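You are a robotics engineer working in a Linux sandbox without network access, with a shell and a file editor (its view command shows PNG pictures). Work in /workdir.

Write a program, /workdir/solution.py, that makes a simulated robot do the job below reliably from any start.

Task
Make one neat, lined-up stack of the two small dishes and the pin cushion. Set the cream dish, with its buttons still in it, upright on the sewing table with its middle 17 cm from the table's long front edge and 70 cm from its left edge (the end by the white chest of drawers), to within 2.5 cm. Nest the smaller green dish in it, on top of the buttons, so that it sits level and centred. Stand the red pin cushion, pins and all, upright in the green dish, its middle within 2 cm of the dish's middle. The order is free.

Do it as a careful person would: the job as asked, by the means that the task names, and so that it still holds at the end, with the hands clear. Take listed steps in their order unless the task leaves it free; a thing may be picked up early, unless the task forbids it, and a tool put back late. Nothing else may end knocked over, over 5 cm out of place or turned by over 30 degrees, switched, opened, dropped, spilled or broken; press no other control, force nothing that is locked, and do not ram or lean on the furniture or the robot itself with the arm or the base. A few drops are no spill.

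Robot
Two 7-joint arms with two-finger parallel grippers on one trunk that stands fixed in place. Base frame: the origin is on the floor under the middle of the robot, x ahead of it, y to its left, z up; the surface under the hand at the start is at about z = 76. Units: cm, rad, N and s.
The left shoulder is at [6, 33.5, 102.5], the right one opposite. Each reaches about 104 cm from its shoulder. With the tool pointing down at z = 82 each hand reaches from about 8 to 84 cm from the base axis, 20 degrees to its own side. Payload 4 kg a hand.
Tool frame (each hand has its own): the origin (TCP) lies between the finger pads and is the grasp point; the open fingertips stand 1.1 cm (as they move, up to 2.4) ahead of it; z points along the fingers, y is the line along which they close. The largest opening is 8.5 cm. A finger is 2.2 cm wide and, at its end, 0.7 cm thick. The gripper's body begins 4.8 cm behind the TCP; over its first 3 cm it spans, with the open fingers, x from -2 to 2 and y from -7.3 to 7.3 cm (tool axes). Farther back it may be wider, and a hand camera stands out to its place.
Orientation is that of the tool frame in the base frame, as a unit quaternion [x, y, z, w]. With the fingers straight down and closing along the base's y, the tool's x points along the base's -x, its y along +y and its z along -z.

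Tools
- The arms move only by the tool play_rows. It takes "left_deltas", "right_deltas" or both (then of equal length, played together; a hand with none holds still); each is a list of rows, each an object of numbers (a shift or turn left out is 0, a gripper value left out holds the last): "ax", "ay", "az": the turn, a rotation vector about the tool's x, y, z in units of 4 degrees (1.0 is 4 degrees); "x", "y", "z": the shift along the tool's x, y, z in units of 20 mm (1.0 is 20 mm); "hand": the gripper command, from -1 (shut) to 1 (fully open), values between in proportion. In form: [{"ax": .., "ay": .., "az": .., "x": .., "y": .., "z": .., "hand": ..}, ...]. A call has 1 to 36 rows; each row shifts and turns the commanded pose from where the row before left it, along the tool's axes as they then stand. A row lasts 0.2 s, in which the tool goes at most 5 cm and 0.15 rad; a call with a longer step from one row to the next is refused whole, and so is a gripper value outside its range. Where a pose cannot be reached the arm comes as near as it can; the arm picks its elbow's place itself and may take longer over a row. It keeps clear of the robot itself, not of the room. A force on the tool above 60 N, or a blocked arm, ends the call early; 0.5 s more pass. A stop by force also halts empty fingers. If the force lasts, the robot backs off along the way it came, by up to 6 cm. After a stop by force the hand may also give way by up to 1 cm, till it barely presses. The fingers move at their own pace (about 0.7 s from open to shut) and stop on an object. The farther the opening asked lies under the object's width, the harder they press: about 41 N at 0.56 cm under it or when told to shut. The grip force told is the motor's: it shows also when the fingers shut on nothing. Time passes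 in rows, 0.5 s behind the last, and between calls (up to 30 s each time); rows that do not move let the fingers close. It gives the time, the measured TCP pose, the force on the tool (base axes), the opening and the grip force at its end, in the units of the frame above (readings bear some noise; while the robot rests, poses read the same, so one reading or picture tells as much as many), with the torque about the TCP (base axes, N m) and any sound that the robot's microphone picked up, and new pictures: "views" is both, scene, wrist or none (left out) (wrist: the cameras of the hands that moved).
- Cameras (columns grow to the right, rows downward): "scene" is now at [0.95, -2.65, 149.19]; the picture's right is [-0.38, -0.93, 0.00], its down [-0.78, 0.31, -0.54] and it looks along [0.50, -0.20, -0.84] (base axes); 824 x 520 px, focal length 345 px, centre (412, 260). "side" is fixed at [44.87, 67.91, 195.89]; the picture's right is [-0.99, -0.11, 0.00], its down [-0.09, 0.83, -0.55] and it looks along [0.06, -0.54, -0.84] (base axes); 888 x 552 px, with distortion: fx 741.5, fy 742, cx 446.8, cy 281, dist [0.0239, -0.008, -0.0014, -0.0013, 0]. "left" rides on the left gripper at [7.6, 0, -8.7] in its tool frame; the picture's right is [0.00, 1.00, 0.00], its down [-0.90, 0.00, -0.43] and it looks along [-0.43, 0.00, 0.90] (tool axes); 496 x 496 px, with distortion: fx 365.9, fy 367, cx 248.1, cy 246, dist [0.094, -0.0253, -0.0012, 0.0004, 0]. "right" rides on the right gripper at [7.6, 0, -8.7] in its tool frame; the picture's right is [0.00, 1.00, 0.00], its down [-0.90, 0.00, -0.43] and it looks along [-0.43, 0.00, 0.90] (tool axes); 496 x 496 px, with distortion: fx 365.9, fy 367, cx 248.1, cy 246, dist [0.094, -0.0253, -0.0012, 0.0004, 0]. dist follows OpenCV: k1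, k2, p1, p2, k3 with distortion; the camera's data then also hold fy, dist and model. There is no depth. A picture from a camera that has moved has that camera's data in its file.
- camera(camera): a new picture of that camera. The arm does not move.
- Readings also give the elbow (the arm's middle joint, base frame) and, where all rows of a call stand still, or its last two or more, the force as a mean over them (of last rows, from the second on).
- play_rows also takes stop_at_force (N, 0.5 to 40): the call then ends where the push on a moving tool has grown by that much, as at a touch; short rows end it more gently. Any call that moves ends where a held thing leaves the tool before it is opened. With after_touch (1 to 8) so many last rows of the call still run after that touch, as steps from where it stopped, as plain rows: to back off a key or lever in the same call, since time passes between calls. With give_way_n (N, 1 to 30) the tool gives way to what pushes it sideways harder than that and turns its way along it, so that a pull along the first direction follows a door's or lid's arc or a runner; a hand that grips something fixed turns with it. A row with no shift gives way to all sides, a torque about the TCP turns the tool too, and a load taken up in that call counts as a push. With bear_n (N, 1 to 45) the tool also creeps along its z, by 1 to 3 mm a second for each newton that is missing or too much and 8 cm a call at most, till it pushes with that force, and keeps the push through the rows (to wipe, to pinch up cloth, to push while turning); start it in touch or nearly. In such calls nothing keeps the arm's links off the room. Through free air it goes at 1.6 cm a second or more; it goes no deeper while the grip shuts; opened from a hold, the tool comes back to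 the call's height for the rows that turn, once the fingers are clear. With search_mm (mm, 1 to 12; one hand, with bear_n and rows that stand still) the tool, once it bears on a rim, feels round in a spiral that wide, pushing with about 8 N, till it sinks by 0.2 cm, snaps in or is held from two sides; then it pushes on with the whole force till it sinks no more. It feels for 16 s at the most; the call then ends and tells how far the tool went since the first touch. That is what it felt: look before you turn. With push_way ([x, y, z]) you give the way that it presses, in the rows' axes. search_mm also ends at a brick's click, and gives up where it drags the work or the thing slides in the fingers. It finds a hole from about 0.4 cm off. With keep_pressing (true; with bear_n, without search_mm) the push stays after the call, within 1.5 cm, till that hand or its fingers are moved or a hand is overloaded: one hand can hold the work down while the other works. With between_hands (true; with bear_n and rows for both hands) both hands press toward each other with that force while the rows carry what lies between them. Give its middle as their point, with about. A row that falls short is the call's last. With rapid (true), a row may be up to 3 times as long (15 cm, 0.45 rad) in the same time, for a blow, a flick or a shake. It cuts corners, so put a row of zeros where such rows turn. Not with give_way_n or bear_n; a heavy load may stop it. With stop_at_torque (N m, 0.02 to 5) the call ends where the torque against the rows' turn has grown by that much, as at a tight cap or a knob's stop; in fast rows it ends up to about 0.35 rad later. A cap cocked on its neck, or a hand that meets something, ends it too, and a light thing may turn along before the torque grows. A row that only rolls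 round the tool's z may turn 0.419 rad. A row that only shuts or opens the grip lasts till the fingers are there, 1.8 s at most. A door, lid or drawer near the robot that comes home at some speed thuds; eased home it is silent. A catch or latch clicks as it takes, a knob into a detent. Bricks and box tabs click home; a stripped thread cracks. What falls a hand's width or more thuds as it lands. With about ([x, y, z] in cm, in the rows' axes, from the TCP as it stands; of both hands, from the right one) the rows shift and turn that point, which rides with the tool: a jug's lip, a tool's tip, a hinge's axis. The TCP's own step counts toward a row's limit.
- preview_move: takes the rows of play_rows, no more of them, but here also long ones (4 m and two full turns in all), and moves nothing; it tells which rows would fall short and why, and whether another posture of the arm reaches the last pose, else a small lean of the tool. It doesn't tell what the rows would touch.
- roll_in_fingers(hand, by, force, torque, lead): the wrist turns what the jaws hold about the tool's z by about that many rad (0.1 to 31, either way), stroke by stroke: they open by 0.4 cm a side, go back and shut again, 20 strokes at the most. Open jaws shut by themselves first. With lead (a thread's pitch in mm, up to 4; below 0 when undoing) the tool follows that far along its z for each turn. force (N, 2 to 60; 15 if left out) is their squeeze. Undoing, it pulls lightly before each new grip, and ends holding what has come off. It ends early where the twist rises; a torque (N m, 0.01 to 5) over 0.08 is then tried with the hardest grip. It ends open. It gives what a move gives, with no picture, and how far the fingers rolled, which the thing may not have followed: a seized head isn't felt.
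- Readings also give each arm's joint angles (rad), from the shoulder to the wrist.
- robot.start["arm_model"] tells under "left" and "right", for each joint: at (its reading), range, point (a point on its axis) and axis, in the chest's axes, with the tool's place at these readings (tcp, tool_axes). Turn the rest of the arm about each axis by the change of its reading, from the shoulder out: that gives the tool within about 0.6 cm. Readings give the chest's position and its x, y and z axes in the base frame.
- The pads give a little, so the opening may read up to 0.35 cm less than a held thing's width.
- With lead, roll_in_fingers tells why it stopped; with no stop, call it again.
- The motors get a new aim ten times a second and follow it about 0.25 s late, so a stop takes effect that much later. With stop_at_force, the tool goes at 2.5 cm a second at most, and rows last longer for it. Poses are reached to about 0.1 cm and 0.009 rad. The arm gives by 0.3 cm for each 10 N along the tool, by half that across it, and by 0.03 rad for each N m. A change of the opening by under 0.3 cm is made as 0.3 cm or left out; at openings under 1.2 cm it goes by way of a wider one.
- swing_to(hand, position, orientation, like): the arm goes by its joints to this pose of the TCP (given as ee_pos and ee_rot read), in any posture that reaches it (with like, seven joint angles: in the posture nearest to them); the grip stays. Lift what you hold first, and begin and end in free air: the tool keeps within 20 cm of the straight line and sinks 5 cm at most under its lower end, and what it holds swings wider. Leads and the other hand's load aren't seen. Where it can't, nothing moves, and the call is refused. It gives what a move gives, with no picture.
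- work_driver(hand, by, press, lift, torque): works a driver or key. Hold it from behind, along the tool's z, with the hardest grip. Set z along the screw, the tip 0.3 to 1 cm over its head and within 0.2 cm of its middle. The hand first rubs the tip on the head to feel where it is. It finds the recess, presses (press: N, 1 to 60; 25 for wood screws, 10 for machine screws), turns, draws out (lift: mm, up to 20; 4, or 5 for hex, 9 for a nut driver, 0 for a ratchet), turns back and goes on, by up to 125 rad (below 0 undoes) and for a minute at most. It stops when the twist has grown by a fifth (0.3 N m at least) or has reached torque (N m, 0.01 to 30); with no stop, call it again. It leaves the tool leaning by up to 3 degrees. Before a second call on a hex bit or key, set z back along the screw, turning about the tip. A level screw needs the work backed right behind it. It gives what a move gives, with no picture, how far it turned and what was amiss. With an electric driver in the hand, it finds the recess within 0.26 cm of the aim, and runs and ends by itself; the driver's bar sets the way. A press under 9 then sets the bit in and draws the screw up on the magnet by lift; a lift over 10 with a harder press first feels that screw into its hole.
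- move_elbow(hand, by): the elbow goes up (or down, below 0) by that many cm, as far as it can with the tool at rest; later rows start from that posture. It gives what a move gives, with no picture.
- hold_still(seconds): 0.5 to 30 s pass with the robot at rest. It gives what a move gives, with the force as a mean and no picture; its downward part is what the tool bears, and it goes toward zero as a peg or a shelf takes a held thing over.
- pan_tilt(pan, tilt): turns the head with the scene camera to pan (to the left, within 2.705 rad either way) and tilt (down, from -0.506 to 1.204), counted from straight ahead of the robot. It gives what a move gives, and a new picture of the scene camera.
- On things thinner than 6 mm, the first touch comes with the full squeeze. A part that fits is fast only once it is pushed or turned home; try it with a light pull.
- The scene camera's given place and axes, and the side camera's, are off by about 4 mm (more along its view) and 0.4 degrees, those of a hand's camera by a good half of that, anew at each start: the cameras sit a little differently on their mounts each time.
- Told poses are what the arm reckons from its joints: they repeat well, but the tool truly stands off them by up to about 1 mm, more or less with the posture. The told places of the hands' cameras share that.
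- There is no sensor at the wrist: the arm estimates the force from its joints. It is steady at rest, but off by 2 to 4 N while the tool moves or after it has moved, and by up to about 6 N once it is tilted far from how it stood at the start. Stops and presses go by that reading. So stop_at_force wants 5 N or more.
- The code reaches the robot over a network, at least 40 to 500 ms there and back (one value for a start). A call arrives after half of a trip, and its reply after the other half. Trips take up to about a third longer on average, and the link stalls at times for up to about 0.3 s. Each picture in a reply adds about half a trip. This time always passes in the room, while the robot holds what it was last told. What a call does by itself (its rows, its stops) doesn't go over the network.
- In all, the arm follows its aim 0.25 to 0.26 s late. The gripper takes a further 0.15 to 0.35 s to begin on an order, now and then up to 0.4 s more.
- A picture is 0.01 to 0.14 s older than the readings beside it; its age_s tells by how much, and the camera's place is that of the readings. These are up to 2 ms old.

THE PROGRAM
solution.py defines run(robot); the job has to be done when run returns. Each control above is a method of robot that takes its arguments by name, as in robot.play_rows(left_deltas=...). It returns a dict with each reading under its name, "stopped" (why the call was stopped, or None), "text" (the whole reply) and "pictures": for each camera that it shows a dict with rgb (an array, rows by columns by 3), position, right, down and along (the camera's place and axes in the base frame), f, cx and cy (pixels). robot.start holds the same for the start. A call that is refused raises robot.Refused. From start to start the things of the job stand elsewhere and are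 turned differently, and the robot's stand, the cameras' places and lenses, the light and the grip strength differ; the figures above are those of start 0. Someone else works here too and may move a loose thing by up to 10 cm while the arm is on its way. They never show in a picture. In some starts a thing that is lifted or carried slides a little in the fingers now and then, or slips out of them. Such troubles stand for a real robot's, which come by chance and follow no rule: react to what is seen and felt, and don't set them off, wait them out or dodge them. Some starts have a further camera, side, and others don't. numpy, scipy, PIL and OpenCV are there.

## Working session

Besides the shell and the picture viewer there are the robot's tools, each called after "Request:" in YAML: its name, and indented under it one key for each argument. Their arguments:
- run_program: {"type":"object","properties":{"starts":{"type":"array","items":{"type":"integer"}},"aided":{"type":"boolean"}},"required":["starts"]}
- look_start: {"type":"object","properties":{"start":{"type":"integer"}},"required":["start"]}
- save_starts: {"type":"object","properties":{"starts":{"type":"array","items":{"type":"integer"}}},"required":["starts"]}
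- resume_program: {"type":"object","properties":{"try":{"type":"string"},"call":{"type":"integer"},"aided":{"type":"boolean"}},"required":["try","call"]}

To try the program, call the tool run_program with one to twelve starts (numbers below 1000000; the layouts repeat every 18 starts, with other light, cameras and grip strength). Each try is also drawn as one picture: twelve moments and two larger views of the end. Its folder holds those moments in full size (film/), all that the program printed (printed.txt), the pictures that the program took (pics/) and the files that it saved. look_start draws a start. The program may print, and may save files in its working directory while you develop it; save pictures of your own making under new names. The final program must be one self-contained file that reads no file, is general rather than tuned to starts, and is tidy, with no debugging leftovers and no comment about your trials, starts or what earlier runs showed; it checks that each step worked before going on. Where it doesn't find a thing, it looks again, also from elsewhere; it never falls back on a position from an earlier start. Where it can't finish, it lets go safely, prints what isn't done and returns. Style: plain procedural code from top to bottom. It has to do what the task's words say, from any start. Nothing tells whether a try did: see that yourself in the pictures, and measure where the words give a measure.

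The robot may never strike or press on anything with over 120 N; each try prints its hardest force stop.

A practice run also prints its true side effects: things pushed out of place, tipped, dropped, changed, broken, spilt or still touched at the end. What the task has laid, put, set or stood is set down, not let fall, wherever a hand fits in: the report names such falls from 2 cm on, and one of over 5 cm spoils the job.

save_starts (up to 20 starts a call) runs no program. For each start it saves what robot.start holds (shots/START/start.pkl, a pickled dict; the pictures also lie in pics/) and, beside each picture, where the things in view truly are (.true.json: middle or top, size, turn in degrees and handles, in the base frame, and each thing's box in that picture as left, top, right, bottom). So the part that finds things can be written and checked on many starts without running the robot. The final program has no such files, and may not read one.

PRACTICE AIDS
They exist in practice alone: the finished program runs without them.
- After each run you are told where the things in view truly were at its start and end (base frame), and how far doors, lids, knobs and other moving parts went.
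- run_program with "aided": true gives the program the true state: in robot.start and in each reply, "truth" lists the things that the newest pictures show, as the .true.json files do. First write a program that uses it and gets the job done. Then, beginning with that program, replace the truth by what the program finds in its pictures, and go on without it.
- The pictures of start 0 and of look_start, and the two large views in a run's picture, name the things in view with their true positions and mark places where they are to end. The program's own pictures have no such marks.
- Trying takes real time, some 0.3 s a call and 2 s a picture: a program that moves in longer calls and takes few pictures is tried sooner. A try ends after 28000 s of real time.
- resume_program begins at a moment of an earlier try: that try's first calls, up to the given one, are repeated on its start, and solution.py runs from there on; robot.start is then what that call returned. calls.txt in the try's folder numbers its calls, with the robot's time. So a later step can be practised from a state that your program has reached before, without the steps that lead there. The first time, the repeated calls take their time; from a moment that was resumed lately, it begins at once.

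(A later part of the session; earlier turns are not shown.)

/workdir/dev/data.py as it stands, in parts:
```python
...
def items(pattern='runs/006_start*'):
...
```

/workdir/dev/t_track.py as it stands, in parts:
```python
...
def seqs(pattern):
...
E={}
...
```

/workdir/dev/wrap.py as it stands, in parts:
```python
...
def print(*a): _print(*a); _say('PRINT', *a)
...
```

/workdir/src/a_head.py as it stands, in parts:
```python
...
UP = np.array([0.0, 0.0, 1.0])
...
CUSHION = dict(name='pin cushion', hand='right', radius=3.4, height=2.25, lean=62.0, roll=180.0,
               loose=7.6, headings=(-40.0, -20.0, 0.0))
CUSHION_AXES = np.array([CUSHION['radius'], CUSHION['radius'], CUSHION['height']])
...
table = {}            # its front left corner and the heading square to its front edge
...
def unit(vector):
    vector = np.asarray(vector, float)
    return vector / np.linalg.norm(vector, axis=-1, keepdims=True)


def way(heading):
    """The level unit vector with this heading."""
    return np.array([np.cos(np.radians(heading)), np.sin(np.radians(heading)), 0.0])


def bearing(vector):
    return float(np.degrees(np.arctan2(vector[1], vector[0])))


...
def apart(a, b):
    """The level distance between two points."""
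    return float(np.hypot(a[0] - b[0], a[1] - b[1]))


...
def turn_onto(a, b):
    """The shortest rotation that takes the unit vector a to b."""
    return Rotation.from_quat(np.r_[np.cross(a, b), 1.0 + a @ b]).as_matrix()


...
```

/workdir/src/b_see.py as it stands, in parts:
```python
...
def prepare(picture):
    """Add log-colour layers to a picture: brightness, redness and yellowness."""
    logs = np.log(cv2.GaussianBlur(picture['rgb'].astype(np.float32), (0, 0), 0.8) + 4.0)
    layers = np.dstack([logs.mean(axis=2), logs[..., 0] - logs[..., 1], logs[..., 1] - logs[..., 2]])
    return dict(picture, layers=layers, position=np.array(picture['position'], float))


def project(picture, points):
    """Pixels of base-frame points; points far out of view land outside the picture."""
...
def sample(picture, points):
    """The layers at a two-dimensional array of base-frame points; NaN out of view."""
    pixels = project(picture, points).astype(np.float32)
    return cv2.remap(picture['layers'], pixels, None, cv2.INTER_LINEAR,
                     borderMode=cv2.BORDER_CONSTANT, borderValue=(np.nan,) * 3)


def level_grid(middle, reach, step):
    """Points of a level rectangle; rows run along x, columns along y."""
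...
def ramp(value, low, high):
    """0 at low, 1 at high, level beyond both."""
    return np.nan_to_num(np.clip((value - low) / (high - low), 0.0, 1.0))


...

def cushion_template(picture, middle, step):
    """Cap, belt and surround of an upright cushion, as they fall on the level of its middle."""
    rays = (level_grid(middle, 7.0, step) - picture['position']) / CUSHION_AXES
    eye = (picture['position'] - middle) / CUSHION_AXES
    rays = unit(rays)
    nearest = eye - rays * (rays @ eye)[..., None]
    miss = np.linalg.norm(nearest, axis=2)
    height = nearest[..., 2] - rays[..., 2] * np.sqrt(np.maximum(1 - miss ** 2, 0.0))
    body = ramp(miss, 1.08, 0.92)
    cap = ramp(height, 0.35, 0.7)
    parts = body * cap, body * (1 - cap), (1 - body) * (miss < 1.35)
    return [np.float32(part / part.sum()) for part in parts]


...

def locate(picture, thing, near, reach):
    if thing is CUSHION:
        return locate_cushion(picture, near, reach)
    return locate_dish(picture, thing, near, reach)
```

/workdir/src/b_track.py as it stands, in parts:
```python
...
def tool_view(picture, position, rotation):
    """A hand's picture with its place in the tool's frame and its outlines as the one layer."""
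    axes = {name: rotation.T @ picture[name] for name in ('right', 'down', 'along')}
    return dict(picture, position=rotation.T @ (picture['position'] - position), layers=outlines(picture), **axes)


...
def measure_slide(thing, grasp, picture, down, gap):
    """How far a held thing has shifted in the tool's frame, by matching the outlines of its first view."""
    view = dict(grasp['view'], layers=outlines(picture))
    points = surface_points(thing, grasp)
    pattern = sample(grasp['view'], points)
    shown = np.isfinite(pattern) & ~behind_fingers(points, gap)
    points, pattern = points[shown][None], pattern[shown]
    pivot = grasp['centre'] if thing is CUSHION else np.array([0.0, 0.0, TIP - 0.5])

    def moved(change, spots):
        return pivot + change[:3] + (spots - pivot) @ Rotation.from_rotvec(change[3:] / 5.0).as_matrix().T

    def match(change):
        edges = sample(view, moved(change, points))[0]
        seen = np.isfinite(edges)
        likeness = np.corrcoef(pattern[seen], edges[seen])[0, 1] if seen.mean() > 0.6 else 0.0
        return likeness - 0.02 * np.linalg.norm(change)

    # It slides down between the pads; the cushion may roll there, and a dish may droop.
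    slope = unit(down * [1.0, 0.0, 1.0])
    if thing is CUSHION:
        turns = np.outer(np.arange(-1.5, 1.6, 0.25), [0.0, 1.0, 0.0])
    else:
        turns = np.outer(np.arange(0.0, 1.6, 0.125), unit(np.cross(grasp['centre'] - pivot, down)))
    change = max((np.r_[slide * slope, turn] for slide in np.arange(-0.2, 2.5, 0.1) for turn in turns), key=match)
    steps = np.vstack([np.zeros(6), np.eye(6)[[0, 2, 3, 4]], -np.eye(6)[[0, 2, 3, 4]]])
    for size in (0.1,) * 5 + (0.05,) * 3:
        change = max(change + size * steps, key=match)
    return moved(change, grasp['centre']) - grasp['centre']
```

```bash
cd /workdir; cat src/e_take.py src/f_job.py
```

```text
# ---------------------------------------------------------------- taking and carrying

def grasp_pose(thing, pose, heading):
    """The tool's pose for pinching a dish's near wall, or for taking the cushion under its pins."""
    slope = turn_onto(UP, pose['normal'])
    rotation = slope @ aim(thing['lean'], heading, thing['roll'])
    along = rotation[:, 2]
    if thing is CUSHION:
        return pose['centre'] + 0.35 * UP - 0.7 * along, rotation
    tip = pose['centre'] - (thing['radius'] - 0.1) * slope @ way(heading) + thing['depth'] * along
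    outer_tip = tip[2] - (thing['gap'] / 2 + 0.7) * np.hypot(along[0], along[1])
    too_low = max(0.0, TABLE_Z + 0.2 - outer_tip)
    return tip - (TIP - too_low / along[2]) * along, rotation


def choose_heading(thing, pose, wanted, stack=None):
    """The heading nearest to the wanted one that the arm reaches, with the fingers clear of the stack."""
    for heading in sorted(np.arange(-45.0, 126.0, 5.0) * -SIDE[thing['hand']], key=lambda h: abs(h - wanted)):
        position, rotation = grasp_pose(thing, pose, heading)
        needed = CREAM['radius'] + (6.0 if thing is CUSHION else 2.2)
        clear = stack is None or all(apart(position - back * way(heading), stack) > needed for back in (0.0, 3.0, 6.0))
        if clear and within_reach(thing['hand'], position, rotation):
            return float(heading)
    raise RuntimeError('the %s is out of reach' % thing['name'])


def in_tool(hand, pose):
    position, rotation = tool_pose(hand)
    return dict(centre=rotation.T @ (pose['centre'] - position), normal=rotation.T @ pose['normal'])


def in_base(hand, grasp):
    position, rotation = tool_pose(hand)
    return dict(centre=position + rotation @ grasp['centre'], normal=rotation @ grasp['normal'])


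def holding_pose(thing, grasp, centre, heading):
    """The tool's pose that holds a thing level with its centre at a place."""
    rotation = aim(thing['lean'], heading, thing['roll'])
    rotation = turn_onto(rotation @ grasp['normal'], UP) @ rotation
    return centre - rotation @ (grasp['centre'] + grasp['slide']), rotation


def holds(thing):
    """Do the fingers press on something as wide as this thing?"""
    narrowest, widest = (4.5, 7.6) if thing is CUSHION else (0.3, 1.2)
    hand = thing['hand']
    return readings[hand + '_gripper_force'] > 1.5 and narrowest < readings[hand + '_finger_gap'] < widest


def still_held(robot, thing, grasp, play):
    """Look how far a thing has slid in the fingers and note it in its grasp. Is that less than play?"""
    if not holds(thing):
        print('The %s has slipped out of the fingers.' % thing['name'])
        return False
    hand = thing['hand']
    down = -UP @ tool_pose(hand)[1]
    grasp['slide'] = measure_slide(thing, grasp, look(robot, hand), down, readings[hand + '_finger_gap'])
    if np.linalg.norm(grasp['slide']) > play:
        print('The %s has slid in the fingers; putting it down to take it anew.' % thing['name'])
        return False
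    return True


def close_in_on_dish(robot, dish, pose, heading):
    """Bring the open fingers astride the wall, looking anew on the way. Give the dish's pose, or None."""
    hand = dish['hand']
    for back, gap, leeway in ((20.0, OPEN, 3.0), (10.0, OPEN, 1.5), (3.5, dish['gap'], 0.4)):
        for _ in range(3):
            position, rotation = grasp_pose(dish, pose, heading)
            move(robot, hand, position - back * rotation[:, 2], rotation, gap=gap)
            seen = locate_dish(look(robot, hand), dish, pose['centre'], 12.0)
            if seen is None:
                return None
            change, pose = apart(seen['centre'], pose['centre']), settled(dish, seen)
            if change < leeway:
                break
            if back < 10.0 and change > 1.5:
                withdraw(robot, hand, 6.0)
        else:
            return None
    if not move(robot, hand, *grasp_pose(dish, pose, heading), step=0.5, touch=8.0):
        return None
    seen = fit_rim(look(robot, hand), dish, pose['centre'], pose['normal'], widths=(0.5, 0.35, 0.25))
    return pose if seen['share'] > 0.35 and apart(seen['centre'], pose['centre']) < 0.8 else None


def close_in_on_cushion(robot, pose, heading):
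    """Slide the open fingers round the cushion, under its pins. Give its pose, or None."""
    swing(robot, 'right', np.array([52.0, -6.0, TABLE_Z + 27.0]), aim(CUSHION['lean'], -20.0, CUSHION['roll']), LOW_GRIP_JOINTS)
    in_dish = base_height(CUSHION, pose) > 1.0
    entry = aim(CUSHION['lean'], heading, 0.0)[:, 2] if in_dish else way(heading)
    for back, up, leeway in ((16.0, 14.0, 3.0), (13.0, 7.0, 1.5), (8.0, 1.0, 0.5)):
        for _ in range(3):
            position, rotation = grasp_pose(CUSHION, pose, heading)
            move(robot, 'right', position - back * entry + up * UP, rotation, gap=OPEN)
            seen = locate_cushion(look(robot, 'right'), pose['centre'], 12.0)
            if seen is None:
                return None
            change, pose = apart(seen['centre'], pose['centre']), seen
            if change < leeway:
                break
            if change > 2.0:
                shift(robot, 'right', (14.0 - up) * UP)
        else:
            return None
    position, rotation = grasp_pose(CUSHION, pose, heading)
    if not (move(robot, 'right', position - 6.0 * entry, rotation, gap=CUSHION['loose'] if in_dish else OPEN)
            and move(robot, 'right', position, rotation, step=0.5, touch=8.0)):
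        return None
    seen = locate_cushion(look(robot, 'right'), pose['centre'], 0.0)
    return pose if seen is not None and apart(seen['centre'], pose['centre']) < 1.2 else None


def close_fingers(robot, thing, pose):
    """Grip a thing. Give its grasp (its pose in the tool's frame and a first view of it), or None."""
    hand = thing['hand']
    for gap in (6.1, 5.7, 5.3) if thing is CUSHION else (0.0,):
        grip(robot, hand, gap)
        if readings[hand + '_gripper_force'] > 5.0:
            break
    if not holds(thing):
        return None
    picture = look(robot, hand)
    if thing is not CUSHION:
        # The fingers draw the dish to their middle as they shut.
        seen = fit_rim(picture, thing, pose['centre'], pose['normal'], np.eye(3), widths=(0.6, 0.35, 0.25))
        if seen['share'] > 0.4 and apart(seen['centre'], pose['centre']) < 0.8:
            pose = dict(pose, centre=at_height(seen['centre'], pose['centre'][2]))
    return dict(in_tool(hand, pose), slide=np.zeros(3), view=tool_view(picture, *tool_pose(hand)))


def take(robot, thing, pose, heading):
    """Grip a thing and lift it. Give its grasp, or None with the fingers clear."""
    if thing is CUSHION:
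        pose = close_in_on_cushion(robot, pose, heading)
    else:
        pose = close_in_on_dish(robot, thing, pose, heading)
    if pose is None:
        print('The %s is not where it was, or the way to it is not free.' % thing['name'])
        back_off(robot, thing)
        return None
    grasp = close_fingers(robot, thing, pose)
    if grasp is None:
        print('The fingers missed the %s.' % thing['name'])
    else:
        shift(robot, thing['hand'], CLEARANCE * UP, step=0.5)
        if still_held(robot, thing, grasp, PLAY):
            return grasp
    put_down(robot, thing, grasp, base_height(thing, pose))
    return None


def carry(robot, thing, grasp, place, base, heading, leg=7.0, play=PLAY):
    """Carry a thing level till its base is that high over a place, leg by leg. Tell if it got there.

    A slide of less than play is made up for on the next leg.
    """
    hand = thing['hand']
    start, first_heading = in_base(hand, grasp)['centre'], bearing(tool_pose(hand)[1][:, 2])
    legs = int(np.ceil(max(apart(start, place) / leg, abs(heading - first_heading) / 25.0, 1e-3)))
    for done in np.arange(1, legs + 1) / legs:
        centre = at_height(start + done * (place - start), TABLE_Z + base + thing['height'])
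        position, rotation = holding_pose(thing, grasp, centre, first_heading + done * (heading - first_heading))
        rise = position[2] - tool_pose(hand)[0][2]
        if rise > 0.6:
            shift(robot, hand, rise * UP, step=1.0)
        arrived = holds(thing) and move(robot, hand, position, rotation, step=1.5)
        if not (still_held(robot, thing, grasp, play) and arrived):
            return False
    return True


def put_down(robot, thing, grasp, base):
    """Lower what the fingers hold till it touches or its base is that high, and let go."""
    if holds(thing):
        drop = base_height(thing, in_base(thing['hand'], grasp)) - base + 0.1
        shift(robot, thing['hand'], -max(drop, 0.0) * UP, step=0.3, touch=7.0)
    let_go(robot, thing)


def back_off(robot, thing):
    """Draw the fingers clear of a thing."""
    if thing is CUSHION:
        withdraw(robot, thing['hand'], 6.0, step=0.6)
        withdraw(robot, thing['hand'], 3.0, step=2.0, gap=OPEN)
    else:
        withdraw(robot, thing['hand'], 3.0, step=0.4)
        withdraw(robot, thing['hand'], 5.0, step=2.0)


def let_go(robot, thing):
    """Open only as far as frees the thing, and back off."""
    grip(robot, thing['hand'], max(thing['loose'], readings[thing['hand'] + '_finger_gap'] + 0.4))
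    back_off(robot, thing)


# ---------------------------------------------------------------- the steps

def wanted_heading(thing, failures):
    return table['heading'] + thing['headings'][failures // 2 % len(thing['headings'])]


def placing_heading(thing, place, base):
    """Near the robot, a hand works from its own side."""
    pose = dict(centre=at_height(place, TABLE_Z + base + thing['height']), normal=UP)
    return choose_heading(thing, pose, -WORK_HEADING * SIDE[thing['hand']])


def set_cream_dish(robot, cream, goal, failures):
    last_heading = placing_heading(CREAM, goal, 0.0)
    grasp = take(robot, CREAM, cream, choose_heading(CREAM, cream, wanted_heading(CREAM, failures)))
    if grasp is not None:
        carry(robot, CREAM, grasp, goal, CLEARANCE, last_heading)
        put_down(robot, CREAM, grasp, 0.0)
    park(robot, 'left')


def bring_over_stack(robot, thing, grasp, stack, seen_before):
    """Carry a thing low to the stack's side, see if the stack has moved, and go just over its rim to its middle.

    Tell if it got there. Over the rim there is nowhere to put it down, so every slide is made up for.
    """
    over = CREAM['height'] + 1.0
    offset = at_height(in_base(thing['hand'], grasp)['centre'] - stack, 0.0)
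    distance = CREAM['radius'] + thing['radius'] + (5.0 if thing is CUSHION else 3.0)
    if np.linalg.norm(offset) > distance:
        side = stack + distance * unit(offset)
        if not carry(robot, thing, grasp, side, CLEARANCE, placing_heading(thing, stack, over)):
            return False
        seen = glance(look_around(robot, *HEAD_AHEAD), CREAM, stack, 12.0)
        if seen is not None and seen_before is not None and apart(seen['centre'], seen_before['centre']) > 0.8:
            print('The stack has been moved; going to where it is now.')
            stack = stack + seen['centre'] - seen_before['centre']
    return carry(robot, thing, grasp, stack, over, placing_heading(thing, stack, over), leg=5.0, play=np.inf)


def nest_green_dish(robot, stack, failures):
    seen_before = glance(look_around(robot, *HEAD_AHEAD), CREAM, stack, 3.0)
    green = seek(robot, GREEN)
    grasp = take(robot, GREEN, green, choose_heading(GREEN, green, wanted_heading(GREEN, failures), stack))
    if grasp is not None and bring_over_stack(robot, GREEN, grasp, stack, seen_before):
        # The outer finger does not fit between the walls: the dish slides the last bit as the fingers part.
        position, rotation = tool_pose('right')
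        position = at_height(position + 0.3 * way(bearing(rotation[:, 2])), TABLE_Z + CREAM['height'] + 2.35)
        move(robot, 'right', position, rotation, step=0.3, touch=7.0)
        let_go(robot, GREEN)
    elif grasp is not None:
        put_down(robot, GREEN, grasp, 0.0)
    park(robot, 'right')


def stand_cushion(robot, stack, cushion, failures):
    """Fetch the cushion from the table or, if it is given, shift it within the green dish."""
    seen_before = glance(look_around(robot, *HEAD_AHEAD), CREAM, stack, 3.0)
    if cushion is None:
        cushion = seek(robot, CUSHION)
        heading = choose_heading(CUSHION, cushion, wanted_heading(CUSHION, failures), stack)
    else:
        heading = placing_heading(CUSHION, cushion['centre'], STACK_FLOOR)
    grasp = take(robot, CUSHION, cushion, heading)
    if grasp is not None:
        # From beside the machine it has to come straight out before the hand turns.
        held = in_base('right', grasp)['centre']
        free = apart(held, stack) < 35.0 or carry(robot, CUSHION, grasp, held - 12.0 * way(heading), CLEARANCE, heading)
        there = free and bring_over_stack(robot, CUSHION, grasp, stack, seen_before)
        put_down(robot, CUSHION, grasp, STACK_FLOOR if there else 0.0)
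    park(robot, 'right')


def push(robot, rim, radius, place, tip_z):
    """Push a dish's rim toward a place with two fingers set a little apart."""
    heading = bearing(place - rim)
    gap = 0.8 * radius
    behind = np.sqrt(radius ** 2 - (gap / 2) ** 2) + 1.1
    start = at_height(rim - (behind + 1.5) * way(heading), tip_z + 2.0)
    end = at_height(place - behind * way(heading), tip_z + 2.0)
    for hand in sorted(SIDE, key=lambda name: -SIDE[name] * start[1]):
        for roll in (0.0, 180.0):
            rotation = aim(0.0, heading, roll)
            try:
                swing(robot, hand, start + 20.0 * UP, rotation, PARK_JOINTS)
            except robot.Refused:
                continue
            if (move(robot, hand, start + 7.0 * UP, rotation, gap=gap)
                    and move(robot, hand, start, rotation, step=0.5, touch=8.0)):
                move(robot, hand, end, rotation, step=0.3, touch=12.0)
                shift(robot, hand, -1.5 * way(heading), step=0.5)
            shift(robot, hand, 12.0 * UP, step=2.0)
            park(robot, hand)
            return
    raise RuntimeError('the stack is out of reach')


def steps_left(goal, cream, green, cushion):
    """What is still to be done, in order."""
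    steps = []
    if green is not None and (apart(green['centre'], cream['centre']) > 0.8
                              or angle_between(green['normal'], cream['normal']) > 4.0):
        steps.append('level the green dish')
    if apart(cream['centre'], goal) > 1.5 or tilt(cream) > 4.0:
        steps.append('set the cream dish' if green is None and cushion is None else 'line up the stack')
    if green is None:
        steps.append('nest the green dish')
    if green is None or cushion is None or apart(cushion['centre'], green['centre']) > 1.4:
        steps.append('stand the pin cushion')
    return steps


def try_step(robot, step, failures, goal, cream, green, cushion):
    if step == 'set the cream dish':
        set_cream_dish(robot, cream, goal, failures)
    elif step == 'nest the green dish':
        nest_green_dish(robot, cream['centre'], failures)
    elif step == 'stand the pin cushion':
        stand_cushion(robot, green['centre'], cushion, failures)
    elif step == 'level the green dish':
        push(robot, green['centre'], GREEN['radius'], cream['centre'], TABLE_Z + CREAM['height'] + 0.3)
    else:
        push(robot, cream['centre'], CREAM['radius'], goal, TABLE_Z + CREAM['height'] - 0.8)


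def give_up(robot):
    """Set down whatever a hand still holds, and put both hands aside."""
    try:
        for thing in (CREAM, GREEN, CUSHION):
            if holds(thing):
                shift(robot, thing['hand'], -6.0 * UP, step=0.3, touch=7.0)
                let_go(robot, thing)
        for hand in SIDE:
            park(robot, hand)
    except robot.Refused as reason:
        print('The hands stay where they are: %s' % reason)


def run(robot):
    """Look at the stack, make one try at the next step, and look again, till all is in place."""
    keep(robot.start)
    steps, tried = ['set the cream dish', 'nest the green dish', 'stand the pin cushion'], []
    try:
        for hand in SIDE:
            park(robot, hand)
        goal = find_goal(robot)
        while True:
            cream, green, cushion = survey(robot, goal)
            steps = steps_left(goal, cream, green, cushion)
            if not steps:
                break
            failures = tried.count(steps[0])
            if failures == ATTEMPTS:
                raise RuntimeError('%d tries failed' % ATTEMPTS)
            tried.append(steps[0])
            try_step(robot, steps[0], failures, goal, cream, green, cushion)
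    except (RuntimeError, robot.Refused) as reason:
        print('Not done: %s (%s).' % (', '.join(steps), reason))
        give_up(robot)
        return
    print('Done: the cream dish is %.1f cm from its place, the green dish %.1f cm and the cushion %.1f cm off centre.'
          % (apart(cream['centre'], goal), apart(green['centre'], cream['centre']),
             apart(cushion['centre'], green['centre'])))
```

```bash
cd /workdir; cat dev/wrap.py; cat dev/load.py; cat dev/mkfault.py; cat dev/sp.py; cat dev/tr.sh; cat dev/t_track.py; ls runs; ls runs/011_start0 | head -20
```

```text
# ---- development trace
import sys as _sys, traceback as _tb, pickle as _pk
_T = open('trace.txt', 'w'); _LOG = []
def _fmt(v):
    if isinstance(v, dict): return '{' + ' '.join('%s=%s' % (k, _fmt(x)) for k, x in v.items() if k in ('centre', 'normal', 'share', 'score')) + '}' if 'centre' in v else v.get('name', 'dict')
    if isinstance(v, (tuple, list)): return '(' + ', '.join(_fmt(x) for x in v) + ')'
    if isinstance(v, np.ndarray): return '[' + ' '.join('%.2f' % x for x in v.ravel()) + ']'
    if isinstance(v, (float, np.floating)): return '%.2f' % v
    return str(v)
def _say(*a): _T.write(' '.join(map(str, a)) + '\n'); _T.flush()
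def _who(): return '>'.join(f.name for f in _tb.extract_stack() if f.name in globals() and f.name[0] != '_' and f.name not in ('run', 'keep', 'try_step', 'move', 'shift', 'look', 'withdraw'))
class _Proxy:
    def __init__(s, robot): s._r = robot; s.start = robot.start; s.Refused = robot.Refused; s.n = 0
    def __getattr__(s, name):
        def _call(**k):
            try: r = getattr(s._r, name)(**k)
            except s.Refused as e:
                _say('REFUSED', name, _who(), e); raise
            s.n += 1
            if name == 'camera':
                _LOG.append(('%d %s' % (s.n, _who()), r)); _say(s.n, 'pic#%d' % (len(_LOG) - 1), k['camera'], *[('T:%s %s t%s' % (t['name'], t['centre'], t['tilt'])) for t in r.get('truth', []) if t['name'] in ('button dish', 'pin dish', 'pin cushion')])
            elif name != 'pan_tilt':
                h = k.get('hand') or ('left' if 'left_deltas' in k else 'right')
                _say(s.n, r['clock'], _who(), h[0], r[h + '_ee_pos'], 'F', r[h + '_contact_force'], 'gap', r[h + '_finger_gap'], r[h + '_gripper_force'], 'q', [round(x, 1) for x in r[h + '_joint angles']], str(r['stopped'] or '')[:90])
            return r
        return _call
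def _spy(name):
    f = globals()[name]
    def _g(*a, **k):
        r = f(*a, **k)
        if name == 'best_offset':
            if len(a[1]) == 140: _say('      best_offset', _fmt(r))
        elif name != 'move': _say('     ', name, '->', _fmt(r))
        elif not r: _say('      NOT ARRIVED, wanted', _fmt(a[2]))
        return r
    globals()[name] = _g
for _n in 'move best_offset find_corner find_edge find_goal seek locate_dish locate_cushion measure_slide choose_heading see_stack steps_left close_fingers'.split():
    if _n in globals(): _spy(_n)
_run, _print = run, print
def print(*a): _print(*a); _say('PRINT', *a)
def run(robot):
    try: _run(_Proxy(robot))
    except Exception: _say(_tb.format_exc()); _print(_tb.format_exc()[-600:])
    _pk.dump([('start', robot.start)] + _LOG, open('log.pkl', 'wb'))
import sys, glob
sys.path.insert(0,'/workdir/dev')
from data import items
for _f in sorted(glob.glob('/workdir/src/[abcd]_*.py')): exec(open(_f).read())
np.set_printoptions(precision=2, suppress=True, linewidth=200)
"""mkfault.py 'dict start->[faults]' -> dev/fault.py ; fault=(kind,thing,dist)"""
import sys,pickle
F=eval(sys.argv[1]); K={tuple(pickle.load(open('/workdir/shots/%d/start.pkl'%s,'rb'))['right_ee_pos']):f for s,f in F.items()}
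open('/workdir/dev/fault.py','w').write('''

_K=%r
_F=[]
_sh, _fg, _sl, _bos, _run2 = still_held, find_goal, steps_left, bring_over_stack, run
_G={}
def find_goal(robot):
    _G['goal']=_fg(robot); return _G['goal']
def still_held(robot, thing, grasp, play):
    d=apart(in_base(thing['hand'],grasp)['centre'],_G['goal'])
    for f in _F:
        if f[0] in ('drop','slid') and thing['name'].split()[-2 if thing is not CUSHION else -1]==f[1] and d<f[2] and holds(thing):
            _F.remove(f); print('FAULT',f,'at %%.1f'%%d)
            if f[0]=='slid': return False
            g=readings[thing['hand']+'_finger_gap']
            grip(robot,thing['hand'],g+(1.2 if thing is CUSHION else .8)); keep(robot.hold_still(seconds=0.5)); grip(robot,thing['hand'],5.7 if thing is CUSHION else 0.0)
            break
    return _sh(robot,thing,grasp,play)
def steps_left(goal,cream,green,cushion):
    for f in _F:
        if f[0]=='goal' and (green if f[1]=='green' else cushion) is not None:
            _F.remove(f); print('FAULT',f); goal+=np.array(f[2]); break
    return _sl(goal,cream,green,cushion)
def bring_over_stack(robot,thing,grasp,stack,seen):
    for f in _F:
        if f[0]=='off' and f[1] in thing['name']:
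            _F.remove(f); print('FAULT',f); stack=stack+np.array(f[2]); break
    return _bos(robot,thing,grasp,stack,seen)
def run(robot):
    k=min(_K,key=lambda k:np.linalg.norm(np.subtract(k,robot.start['right_ee_pos']))); _F.extend(_K[k]); _run2(robot)
''' % K)
"""sp.py OUT cols width run pic# ... : montage with true rims drawn (if truth)"""
exec(open('/workdir/dev/load.py').read())
import pickle
out,cols,w=sys.argv[1],int(sys.argv[2]),int(sys.argv[3]); ims=[]
for a in sys.argv[4:]:
    if not a.isdigit(): L=pickle.load(open('/workdir/runs/'+a+'/log.pkl','rb'))[1:]; continue
    tag,r=L[int(a)]; p=list(r['pictures'].values())[0]
    im=(255*(p['rgb'][:,:,::-1]/255.)**.75).astype(np.uint8)
    im=cv2.resize(im,None,fx=w/im.shape[1],fy=w/im.shape[1],interpolation=cv2.INTER_AREA)
    cv2.putText(im,'#'+a+' '+tag[-45:],(4,13),0,0.4,(0,255,255),1); ims.append(im)
h=max(i.shape[0] for i in ims); M=np.zeros(((len(ims)+cols-1)//cols*h,cols*w,3),np.uint8)
for k,im in enumerate(ims): M[k//cols*h:k//cols*h+im.shape[0],k%cols*w:k%cols*w+w]=im
cv2.imwrite(out,M)
#!/bin/sh
# tr.sh RUN from to : compact trace
sed -e 's/T:button dish/C/; s/T:pin dish/G/; s/T:pin cushion/P/; s/ q \[[^]]*\]//; s/set_cream_dish/cream/; s/nest_green_dish/green/; s/stand_cushion/cush/; s/close_in_on_//; s/normal=\[0.00 0.00 1.00\]//g; s/centre=//g; s/normal=/n/g' runs/$1/trace.txt | tr -s ' ' | awk -v a=$2 -v b=$3 '{ if ($1 ~ /^[0-9]+$/) n=$1; if (n>=a && n<=b) print }' | cut -c1-${4:-190}
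exec(open('/workdir/dev/load.py').read())
def tool(p):
    z=np.array([-.4295,0,.9031]); d=np.array([-.9031,0,-.4295])
    R=np.column_stack([p['right'],p['down'],p['along']])@np.array([[0,1,0],d,z]); return p['position']-R@CAMERA_AT,R
def seqs(pattern):
    cur=[]
    for run,k,tag,cam,p,T,r in items(pattern):
        if cam=='scene': continue
        trk='see_grasp' in tag or 'still_held' in tag or 'close_fingers' in tag
        if 'cream held' in tag or ('cream' in tag and trk): th,name,dz=CREAM,'button dish',1.8
        elif 'green held' in tag or ('green' in tag and trk): th,name,dz=GREEN,'pin dish',1.05
        elif tag in('cushion gripped','cushion held') or ('cushion' in tag and trk): th,name,dz=CUSHION,'pin cushion',0
        else:
            if cur: yield cur
            cur=[]; continue
        if name not in T: continue
        t,R=tool(p); cur.append(dict(run=run,k=k-1,th=th,p=p,t=t,R=R,c=R.T@(np.array(T[name]['centre'])+UP*dz-t),tilt=T[name]['tilt']))
    if cur: yield cur
E={}
for S in seqs(sys.argv[1] if len(sys.argv)>1 else 'runs/0*_start*'):
    s=S[0]; th=s['th']; g=dict(centre=s['c'],normal=s['R'].T@UP,view=tool_view(prepare(s['p']),s['t'],s['R'])); out=''; worst=0
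    for s in S[1:]:
        m=np.linalg.norm(measure_slide(th,g,prepare(s['p']),-s['R'].T@UP,6.5 if th is CUSHION else .6)); t=np.linalg.norm(s['c']-g['centre'])
        if t<.35: E.setdefault(th['name'],[]).append(m)
        worst=max(worst,m,t); out+='%.1f/%.1f%s '%(m,t,'t%d'%s['tilt'] if s['tilt']>3 else '')
    if worst>.5: print(s['run'],th['name'][:5],out)
for k,v in E.items(): print(k,len(v),np.percentile(v,[50,90,99,100]))
002_start0
003_start0
004_start0
005_start5
006_start1
006_start2
006_start3
006_start4
006_start6
006_start7
007_start7
008_start7
009_start10
009_start11
009_start12
009_start13
009_start8
009_start9
010_start12
010_start14
010_start15
010_start16
010_start17
010_start3
010_start8
010_start9
011_start0
011_start1
011_start2
011_start4
calls.txt
film
film.png
log.pkl
pics
printed.txt
solution.py
trace.txt
```

```bash
cd /workdir; python dev/sp.py v/a.png 4 400 011_start0 64 65 66 67 68 73 74 75 76 77 78 79; grep -n "FAULT" runs/011_start0/trace.txt; cat runs/011_start0/printed.txt
```

```text
51:PRINT FAULT ('drop', 'cream', 35) at 30.3
142:PRINT FAULT ('drop', 'green', 32) at 28.7
261:PRINT FAULT ('drop', 'cushion', 25) at 21.9
FAULT ('drop', 'cream', 35) at 30.3
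The cream dish has slipped out of the fingers.
FAULT ('drop', 'green', 32) at 28.7
The green dish has slipped out of the fingers.
FAULT ('drop', 'cushion', 25) at 21.9
Not done: stand the pin cushion (the pin cushion is out of reach).Traceback (most recent call last):
  File "/workdir/dev/sp.py", line 7, in <module>
    tag,r=L[int(a)]; p=list(r['pictures'].values())[0]
          ~^^^^^^^^
IndexError: list index out of range
```

View /workdir/v/a.png

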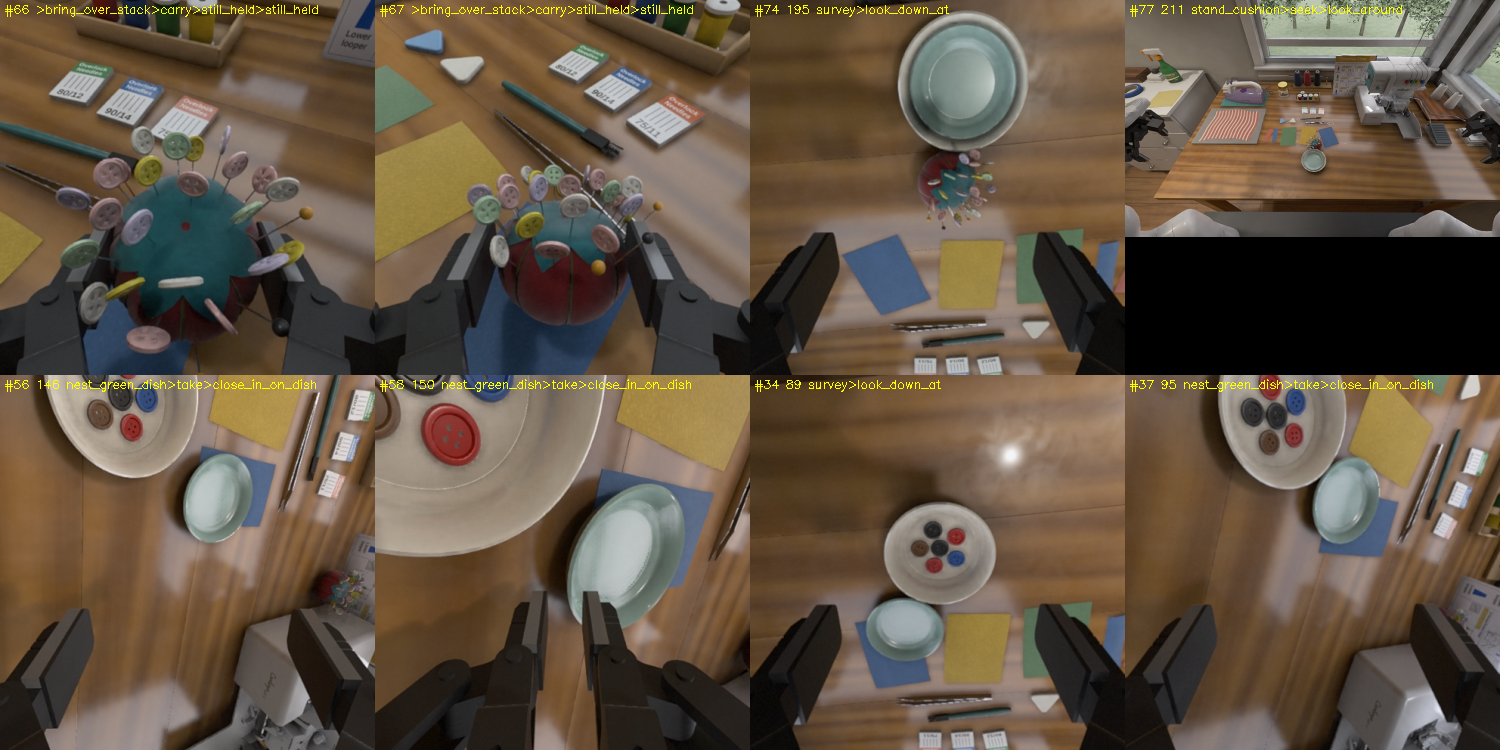

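```bash
cd /workdir; cat dev/data.py; python - <<'E'
import re
s=open('src/b_see.py').read()
a=s.index('def cushion_template'); b=s.index('def locate(picture')
new='''def cushion_template(picture, middle, normal, step):
    """Cap, belt and surround of the cushion, as they fall on the level of its middle."""
    to_ball = turn_onto(UP, normal) / CUSHION_AXES
    rays = unit((level_grid(middle, 7.0, step) - picture['position']) @ to_ball)
    eye = (picture['position'] - middle) @ to_ball
    nearest = eye - rays * (rays @ eye)[..., None]
    miss = np.linalg.norm(nearest, axis=2)
    height = nearest[..., 2] - rays[..., 2] * np.sqrt(np.maximum(1 - miss ** 2, 0.0))
    body = ramp(miss, 1.08, 0.92)
    cap = ramp(height, 0.35, 0.7)
    parts = body * cap, body * (1 - cap), (1 - body) * (miss < 1.35)
    return [np.float32(part / (part.sum() + 1e-6)) for part in parts]


def search_cushion(picture, middle, normal, reach, step):
    """The best match for a teal cap over a red belt at the height of middle: its pose and score."""
    grid = level_grid(middle, reach + 7.0, step)
    layers = sample(picture, grid)
    red = np.float32(ramp(layers[..., 1], 0.3, 0.6) * ramp(layers[..., 1] - layers[..., 2], 0.1, 0.4))
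    teal = np.float32(ramp(layers[..., 1], -0.05, -0.45))
    cap, belt, surround = cushion_template(picture, middle, normal, step)
    in_cap = cv2.matchTemplate(teal - red, cap, cv2.TM_CCORR)
    in_belt = cv2.matchTemplate(red, belt, cv2.TM_CCORR)
    outside = cv2.matchTemplate(red + teal, surround, cv2.TM_CCORR)
    score = np.sqrt(np.maximum(in_cap, 0.0) * np.maximum(in_belt, 0.0)) - 0.7 * outside
    best = np.unravel_index(np.argmax(score), score.shape)
    return dict(centre=grid[best[0] + len(cap) // 2, best[1] + len(cap) // 2], normal=normal, score=float(score[best]))


def best_match(matches):
    return max(matches, key=lambda match: match['score'])


def locate_cushion(picture, near, reach):
    """The pose of the cushion within reach of near, or None.

    The search goes tile by tile, as the view changes across the table.
    """
    tiles = level_grid(near, np.floor((np.asarray(reach) + 4.9) / 10.0) * 10.0, 10.0).reshape(-1, 3)
    pose = best_match(search_cushion(picture, tile, UP, 5.0, 0.25) for tile in tiles)
    for _ in range(2):
        pose = search_cushion(picture, pose['centre'], UP, 1.5, 0.1)
    return pose if pose['score'] > 0.2 else None


'''
open('src/b_see.py','w').write(s[:a]+new+s[b:])
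E
cat > dev/t_tip.py <<'E'
exec(open('/workdir/dev/load.py').read())
rows=[]
for run,k,tag,cam,p,T,r in items(sys.argv[1]):
    if 'pin cushion' not in T or cam in('left','side'): continue
    t=T['pin cushion']; c=np.array(t['centre'])
    if cam=='right' and not any(w in tag for w in('cushion','survey')): continue
    if cam=='scene' and 'cushion' not in tag: continue
    P=prepare(p); px=project(P,c); h,w=p['rgb'].shape[:2]
    if not(30<px[0]<w-30 and 30<px[1]<h-30): continue
    tipped=t['tilt']>20; c0=c-UP*.45*tipped
    up=search_cushion(P,c0,UP,3.0,.15)
    ti=best_match(search_cushion(P,c0+.45*UP,unit(UP+np.tan(np.radians(36))*way(h)),3.0,.15) for h in range(0,360,20))
    kind=cam+(' held' if 'still_held' in tag or 'close_fingers' in tag or 'held' in tag else ' survey' if 'survey' in tag else ' near')
    rows.append((kind,tipped,up['score'],ti['score']))
    if t['tilt']>8 or ti['score']>up['score']+.03: print(run,k-1,kind,'tilt',t['tilt'],'up %.2f err %.1f  tip %.2f err %.1f dir %d'%(up['score'],apart(up['centre'],c),ti['score'],apart(ti['centre'],c),bearing(ti['normal'])))
for kind in sorted({r[0] for r in rows}):
    a=np.array([r[2:] for r in rows if r[0]==kind and not r[1]]); print(kind,len(a),'up',np.percentile(a[:,0],[0,50,100]),'tip-up',np.percentile(a[:,1]-a[:,0],[0,50,95,100]))
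E
python dev/t_tip.py 'runs/01[01]_start*' | cut -c1-150 | tail -60
```

```text
import pickle, glob, numpy as np
def items(pattern='runs/006_start*'):
    for d in sorted(glob.glob(pattern)):
        try: L=pickle.load(open(d+'/log.pkl','rb'))
        except Exception: continue
        for k,(tag,r) in enumerate(L):
            T={t['name']:t for t in r.get('truth',[])}
            for cam,p in r['pictures'].items():
                yield d[5:],k,tag,cam,p,T,r
010_start12 41 scene near tilt 0 up 0.17 err 1.6  tip 0.36 err 0.9 dir -19
010_start12 42 scene near tilt 0 up 0.14 err 1.6  tip 0.35 err 0.9 dir -19
010_start12 43 scene near tilt 0 up 0.25 err 1.4  tip 0.44 err 1.0 dir -19
010_start14 39 scene near tilt 0 up 0.30 err 2.1  tip 0.41 err 0.3 dir -19
010_start14 40 scene near tilt 0 up 0.30 err 2.1  tip 0.41 err 0.3 dir -19
010_start15 40 scene near tilt 0 up 0.23 err 2.0  tip 0.32 err 0.5 dir -40
010_start15 41 scene near tilt 0 up 0.23 err 2.0  tip 0.31 err 0.6 dir -40
010_start16 44 scene near tilt 0 up 0.36 err 2.1  tip 0.48 err 0.7 dir -19
010_start16 45 scene near tilt 0 up 0.38 err 2.1  tip 0.49 err 0.7 dir -19
010_start17 40 scene near tilt 0 up 0.41 err 0.4  tip 0.49 err 2.4 dir -19
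010_start17 41 scene near tilt 0 up 0.42 err 0.4  tip 0.49 err 2.4 dir -19
010_start3 39 scene near tilt 0 up 0.23 err 1.2  tip 0.36 err 2.8 dir -19
010_start3 40 scene near tilt 0 up 0.24 err 1.4  tip 0.36 err 3.0 dir -19
010_start9 39 scene near tilt 0 up 0.42 err 0.5  tip 0.48 err 1.7 dir -19
010_start9 40 scene near tilt 0 up 0.43 err 0.5  tip 0.49 err 1.7 dir -19
011_start0 54 scene near tilt 0 up 0.37 err 0.7  tip 0.44 err 1.8 dir -19
011_start0 55 scene near tilt 0 up 0.37 err 0.7  tip 0.44 err 1.8 dir -19
011_start0 67 right held tilt 35 up 0.11 err 2.0  tip 0.30 err 0.6 dir 40
011_start0 68 right held tilt 34 up 0.14 err 1.9  tip 0.29 err 0.7 dir 59
011_start0 69 right held tilt 35 up 0.11 err 2.2  tip 0.28 err 0.8 dir 80
011_start0 70 scene near tilt 35 up 0.16 err 0.9  tip 0.22 err 0.1 dir 59
011_start0 71 right held tilt 35 up 0.11 err 2.0  tip 0.36 err 0.5 dir 80
011_start0 72 right held tilt 34 up 0.12 err 1.9  tip 0.38 err 0.5 dir 80
011_start0 73 right held tilt 34 up 0.12 err 2.0  tip 0.37 err 0.5 dir 80
011_start0 74 right survey tilt 37 up 0.35 err 0.9  tip 0.59 err 0.4 dir 59
011_start0 75 right survey tilt 37 up 0.28 err 1.5  tip 0.43 err 0.5 dir 40
011_start0 76 scene near tilt 37 up 0.21 err 1.6  tip 0.38 err 0.3 dir 40
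011_start0 77 scene near tilt 37 up 0.20 err 1.6  tip 0.37 err 0.3 dir 40
011_start4 39 scene near tilt 0 up 0.41 err 1.3  tip 0.49 err 1.6 dir -19
011_start4 40 scene near tilt 0 up 0.40 err 1.4  tip 0.50 err 1.6 dir -19
right held 25 up [0.39 0.44 0.48] tip-up [-0.11 -0.1  -0.06 -0.06]
right near 133 up [0.28 0.45 0.56] tip-up [-0.16 -0.09 -0.06 -0.04]
right survey 9 up [0.28 0.42 0.46] tip-up [-0.09 -0.08 -0.06 -0.06]
scene near 32 up [0.14 0.32 0.44] tip-up [-0.03  0.07  0.19  0.21]
```

```bash
cd /workdir; python - <<'E'
s=open('src/b_track.py').read()
s=s.replace("""    return moved(change, grasp['centre']) - grasp['centre']""","""    return moved(change, grasp['centre']) - grasp['centre'], match(change)""")
s=s.replace('''"""How far a held thing has shifted in the tool's frame, by matching the outlines of its first view."""''','''"""How far a held thing has shifted in the tool's frame, and how well it then matches its first view."""''')
open('src/b_track.py','w').write(s)
s=open('dev/t_track.py').read()
a=s.index('E={}')
s=s[:a]+'''E={}
for S in seqs(sys.argv[1] if len(sys.argv)>1 else 'runs/0*_start*'):
    s=S[0]; th=s['th']; g=dict(centre=s['c'],normal=s['R'].T@UP,view=tool_view(prepare(s['p']),s['t'],s['R'])); out=''; worst=0
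    for s in S[1:]:
        m,l=measure_slide(th,g,prepare(s['p']),-s['R'].T@UP,6.5 if th is CUSHION else .6); m=np.linalg.norm(m); t=np.linalg.norm(s['c']-g['centre'])
        if t<.35: E.setdefault(th['name'],[]).append((m,l))
        worst=max(worst,m,t,l<.45); out+='%.1f/%.1f%s(%.2f) '%(m,t,'t%d'%s['tilt'] if s['tilt']>3 else '',l)
    if worst>.5: print(s['run'],th['name'][:5],out)
for k,v in E.items(): v=np.array(v); print(k,len(v),np.percentile(v[:,0],[50,90,99,100]),np.percentile(v[:,1],[0,2,10,50]))
'''
open('dev/t_track.py','w').write(s)
E
python dev/t_track.py | cut -c1-200
```

```text
006_start3 cream 3.3/5.2(0.48) 
006_start3 green 3.5/6.6(0.58) 
006_start7 cream 1.3/1.1(0.67) 1.3/1.0(0.59) 
006_start7 green 0.7/5.4t6(0.13) 
008_start7 pin c 0.0/0.1(0.95) 0.0/0.1(0.96) 0.0/0.1(0.96) 0.0/0.1(0.95) 0.0/0.1(0.92) 0.3/0.3t5(0.72) 0.1/0.5t5(0.73) 0.3/0.5t5(0.71) 0.4/0.6t5(0.69) 0.4/0.7t9(0.57) 0.4/0.7t9(0.57) 0.4/0.7t9(0.60) 
010_start12 cream 0.3/0.3(0.93) 0.3/0.2(0.93) 0.5/0.3(0.91) 0.5/0.3(0.90) 0.5/0.4(0.89) 0.5/0.4(0.89) 0.6/0.3(0.90) 0.6/0.4(0.90) 0.6/0.4(0.88) 
010_start14 cream 0.1/0.1(0.85) 0.1/0.3(0.87) 0.4/0.2(0.75) 0.4/0.3(0.72) 0.4/0.3(0.63) 0.4/0.3(0.61) 0.5/0.3(0.73) 0.3/0.3(0.75) 
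010_start15 cream 0.1/0.2(0.89) 0.3/0.2(0.83) 0.3/0.3(0.85) 1.0/1.0(0.71) 1.0/0.9(0.73) 1.1/0.9(0.70) 0.9/1.0(0.69) 1.1/0.9(0.77) 1.0/1.0(0.77) 
010_start17 green 0.1/0.1(0.90) 0.0/0.0(0.87) 0.0/0.1(0.69) 0.0/0.2(0.80) 0.1/0.2(0.81) 0.5/0.7(0.67) 0.5/0.7(0.52) 0.8/0.7(0.63) 
010_start3 green 0.1/0.2(0.84) 0.1/0.2(0.77) 0.1/0.2(0.53) 0.1/0.2(0.71) 0.2/0.3(0.72) 0.2/0.2(0.57) 0.2/0.2(0.45) 0.1/0.2(0.60) 
010_start3 pin c 0.0/0.1(0.92) 0.0/0.1(0.94) 0.0/0.1(0.93) 0.0/0.1(0.90) 0.3/0.3(0.76) 0.2/0.3(0.78) 0.3/0.3(0.77) 0.5/0.5(0.66) 0.5/0.5t4(0.64) 0.5/0.5t4(0.66) 0.5/0.5t4(0.68) 
010_start8 cream 0.0/0.1(0.84) 0.2/0.3(0.84) 0.3/0.3(0.81) 1.8/1.8t10(0.39) 1.8/1.8t10(0.24) 0.8/1.7t19(0.07) 0.5/1.5t23(0.06) 
011_start0 pin c 0.3/0.3(0.87) 0.3/0.3(0.87) 0.3/0.2(0.87) 0.3/0.2(0.87) 0.3/0.2(0.86) 0.3/0.3(0.86) 0.8/1.9t35(0.24) 0.1/1.9t34(0.17) 1.0/1.9t35(0.14) 0.2/1.9t35(0.21) 0.2/1.9t34(0.20) 0.2/1.9t34(0.2
011_start1 green 0.0/0.0(0.90) 0.0/0.1(0.82) 0.5/0.5(0.62) 0.4/0.6(0.75) 
cream dish 145 [0.13 0.35 0.5  0.55] [0.54 0.61 0.71 0.82]
green dish 152 [0.06 0.16 0.25 0.37] [0.45 0.53 0.62 0.79]
pin cushion 171 [0.   0.14 0.3  0.33] [0.56 0.59 0.72 0.88]
```

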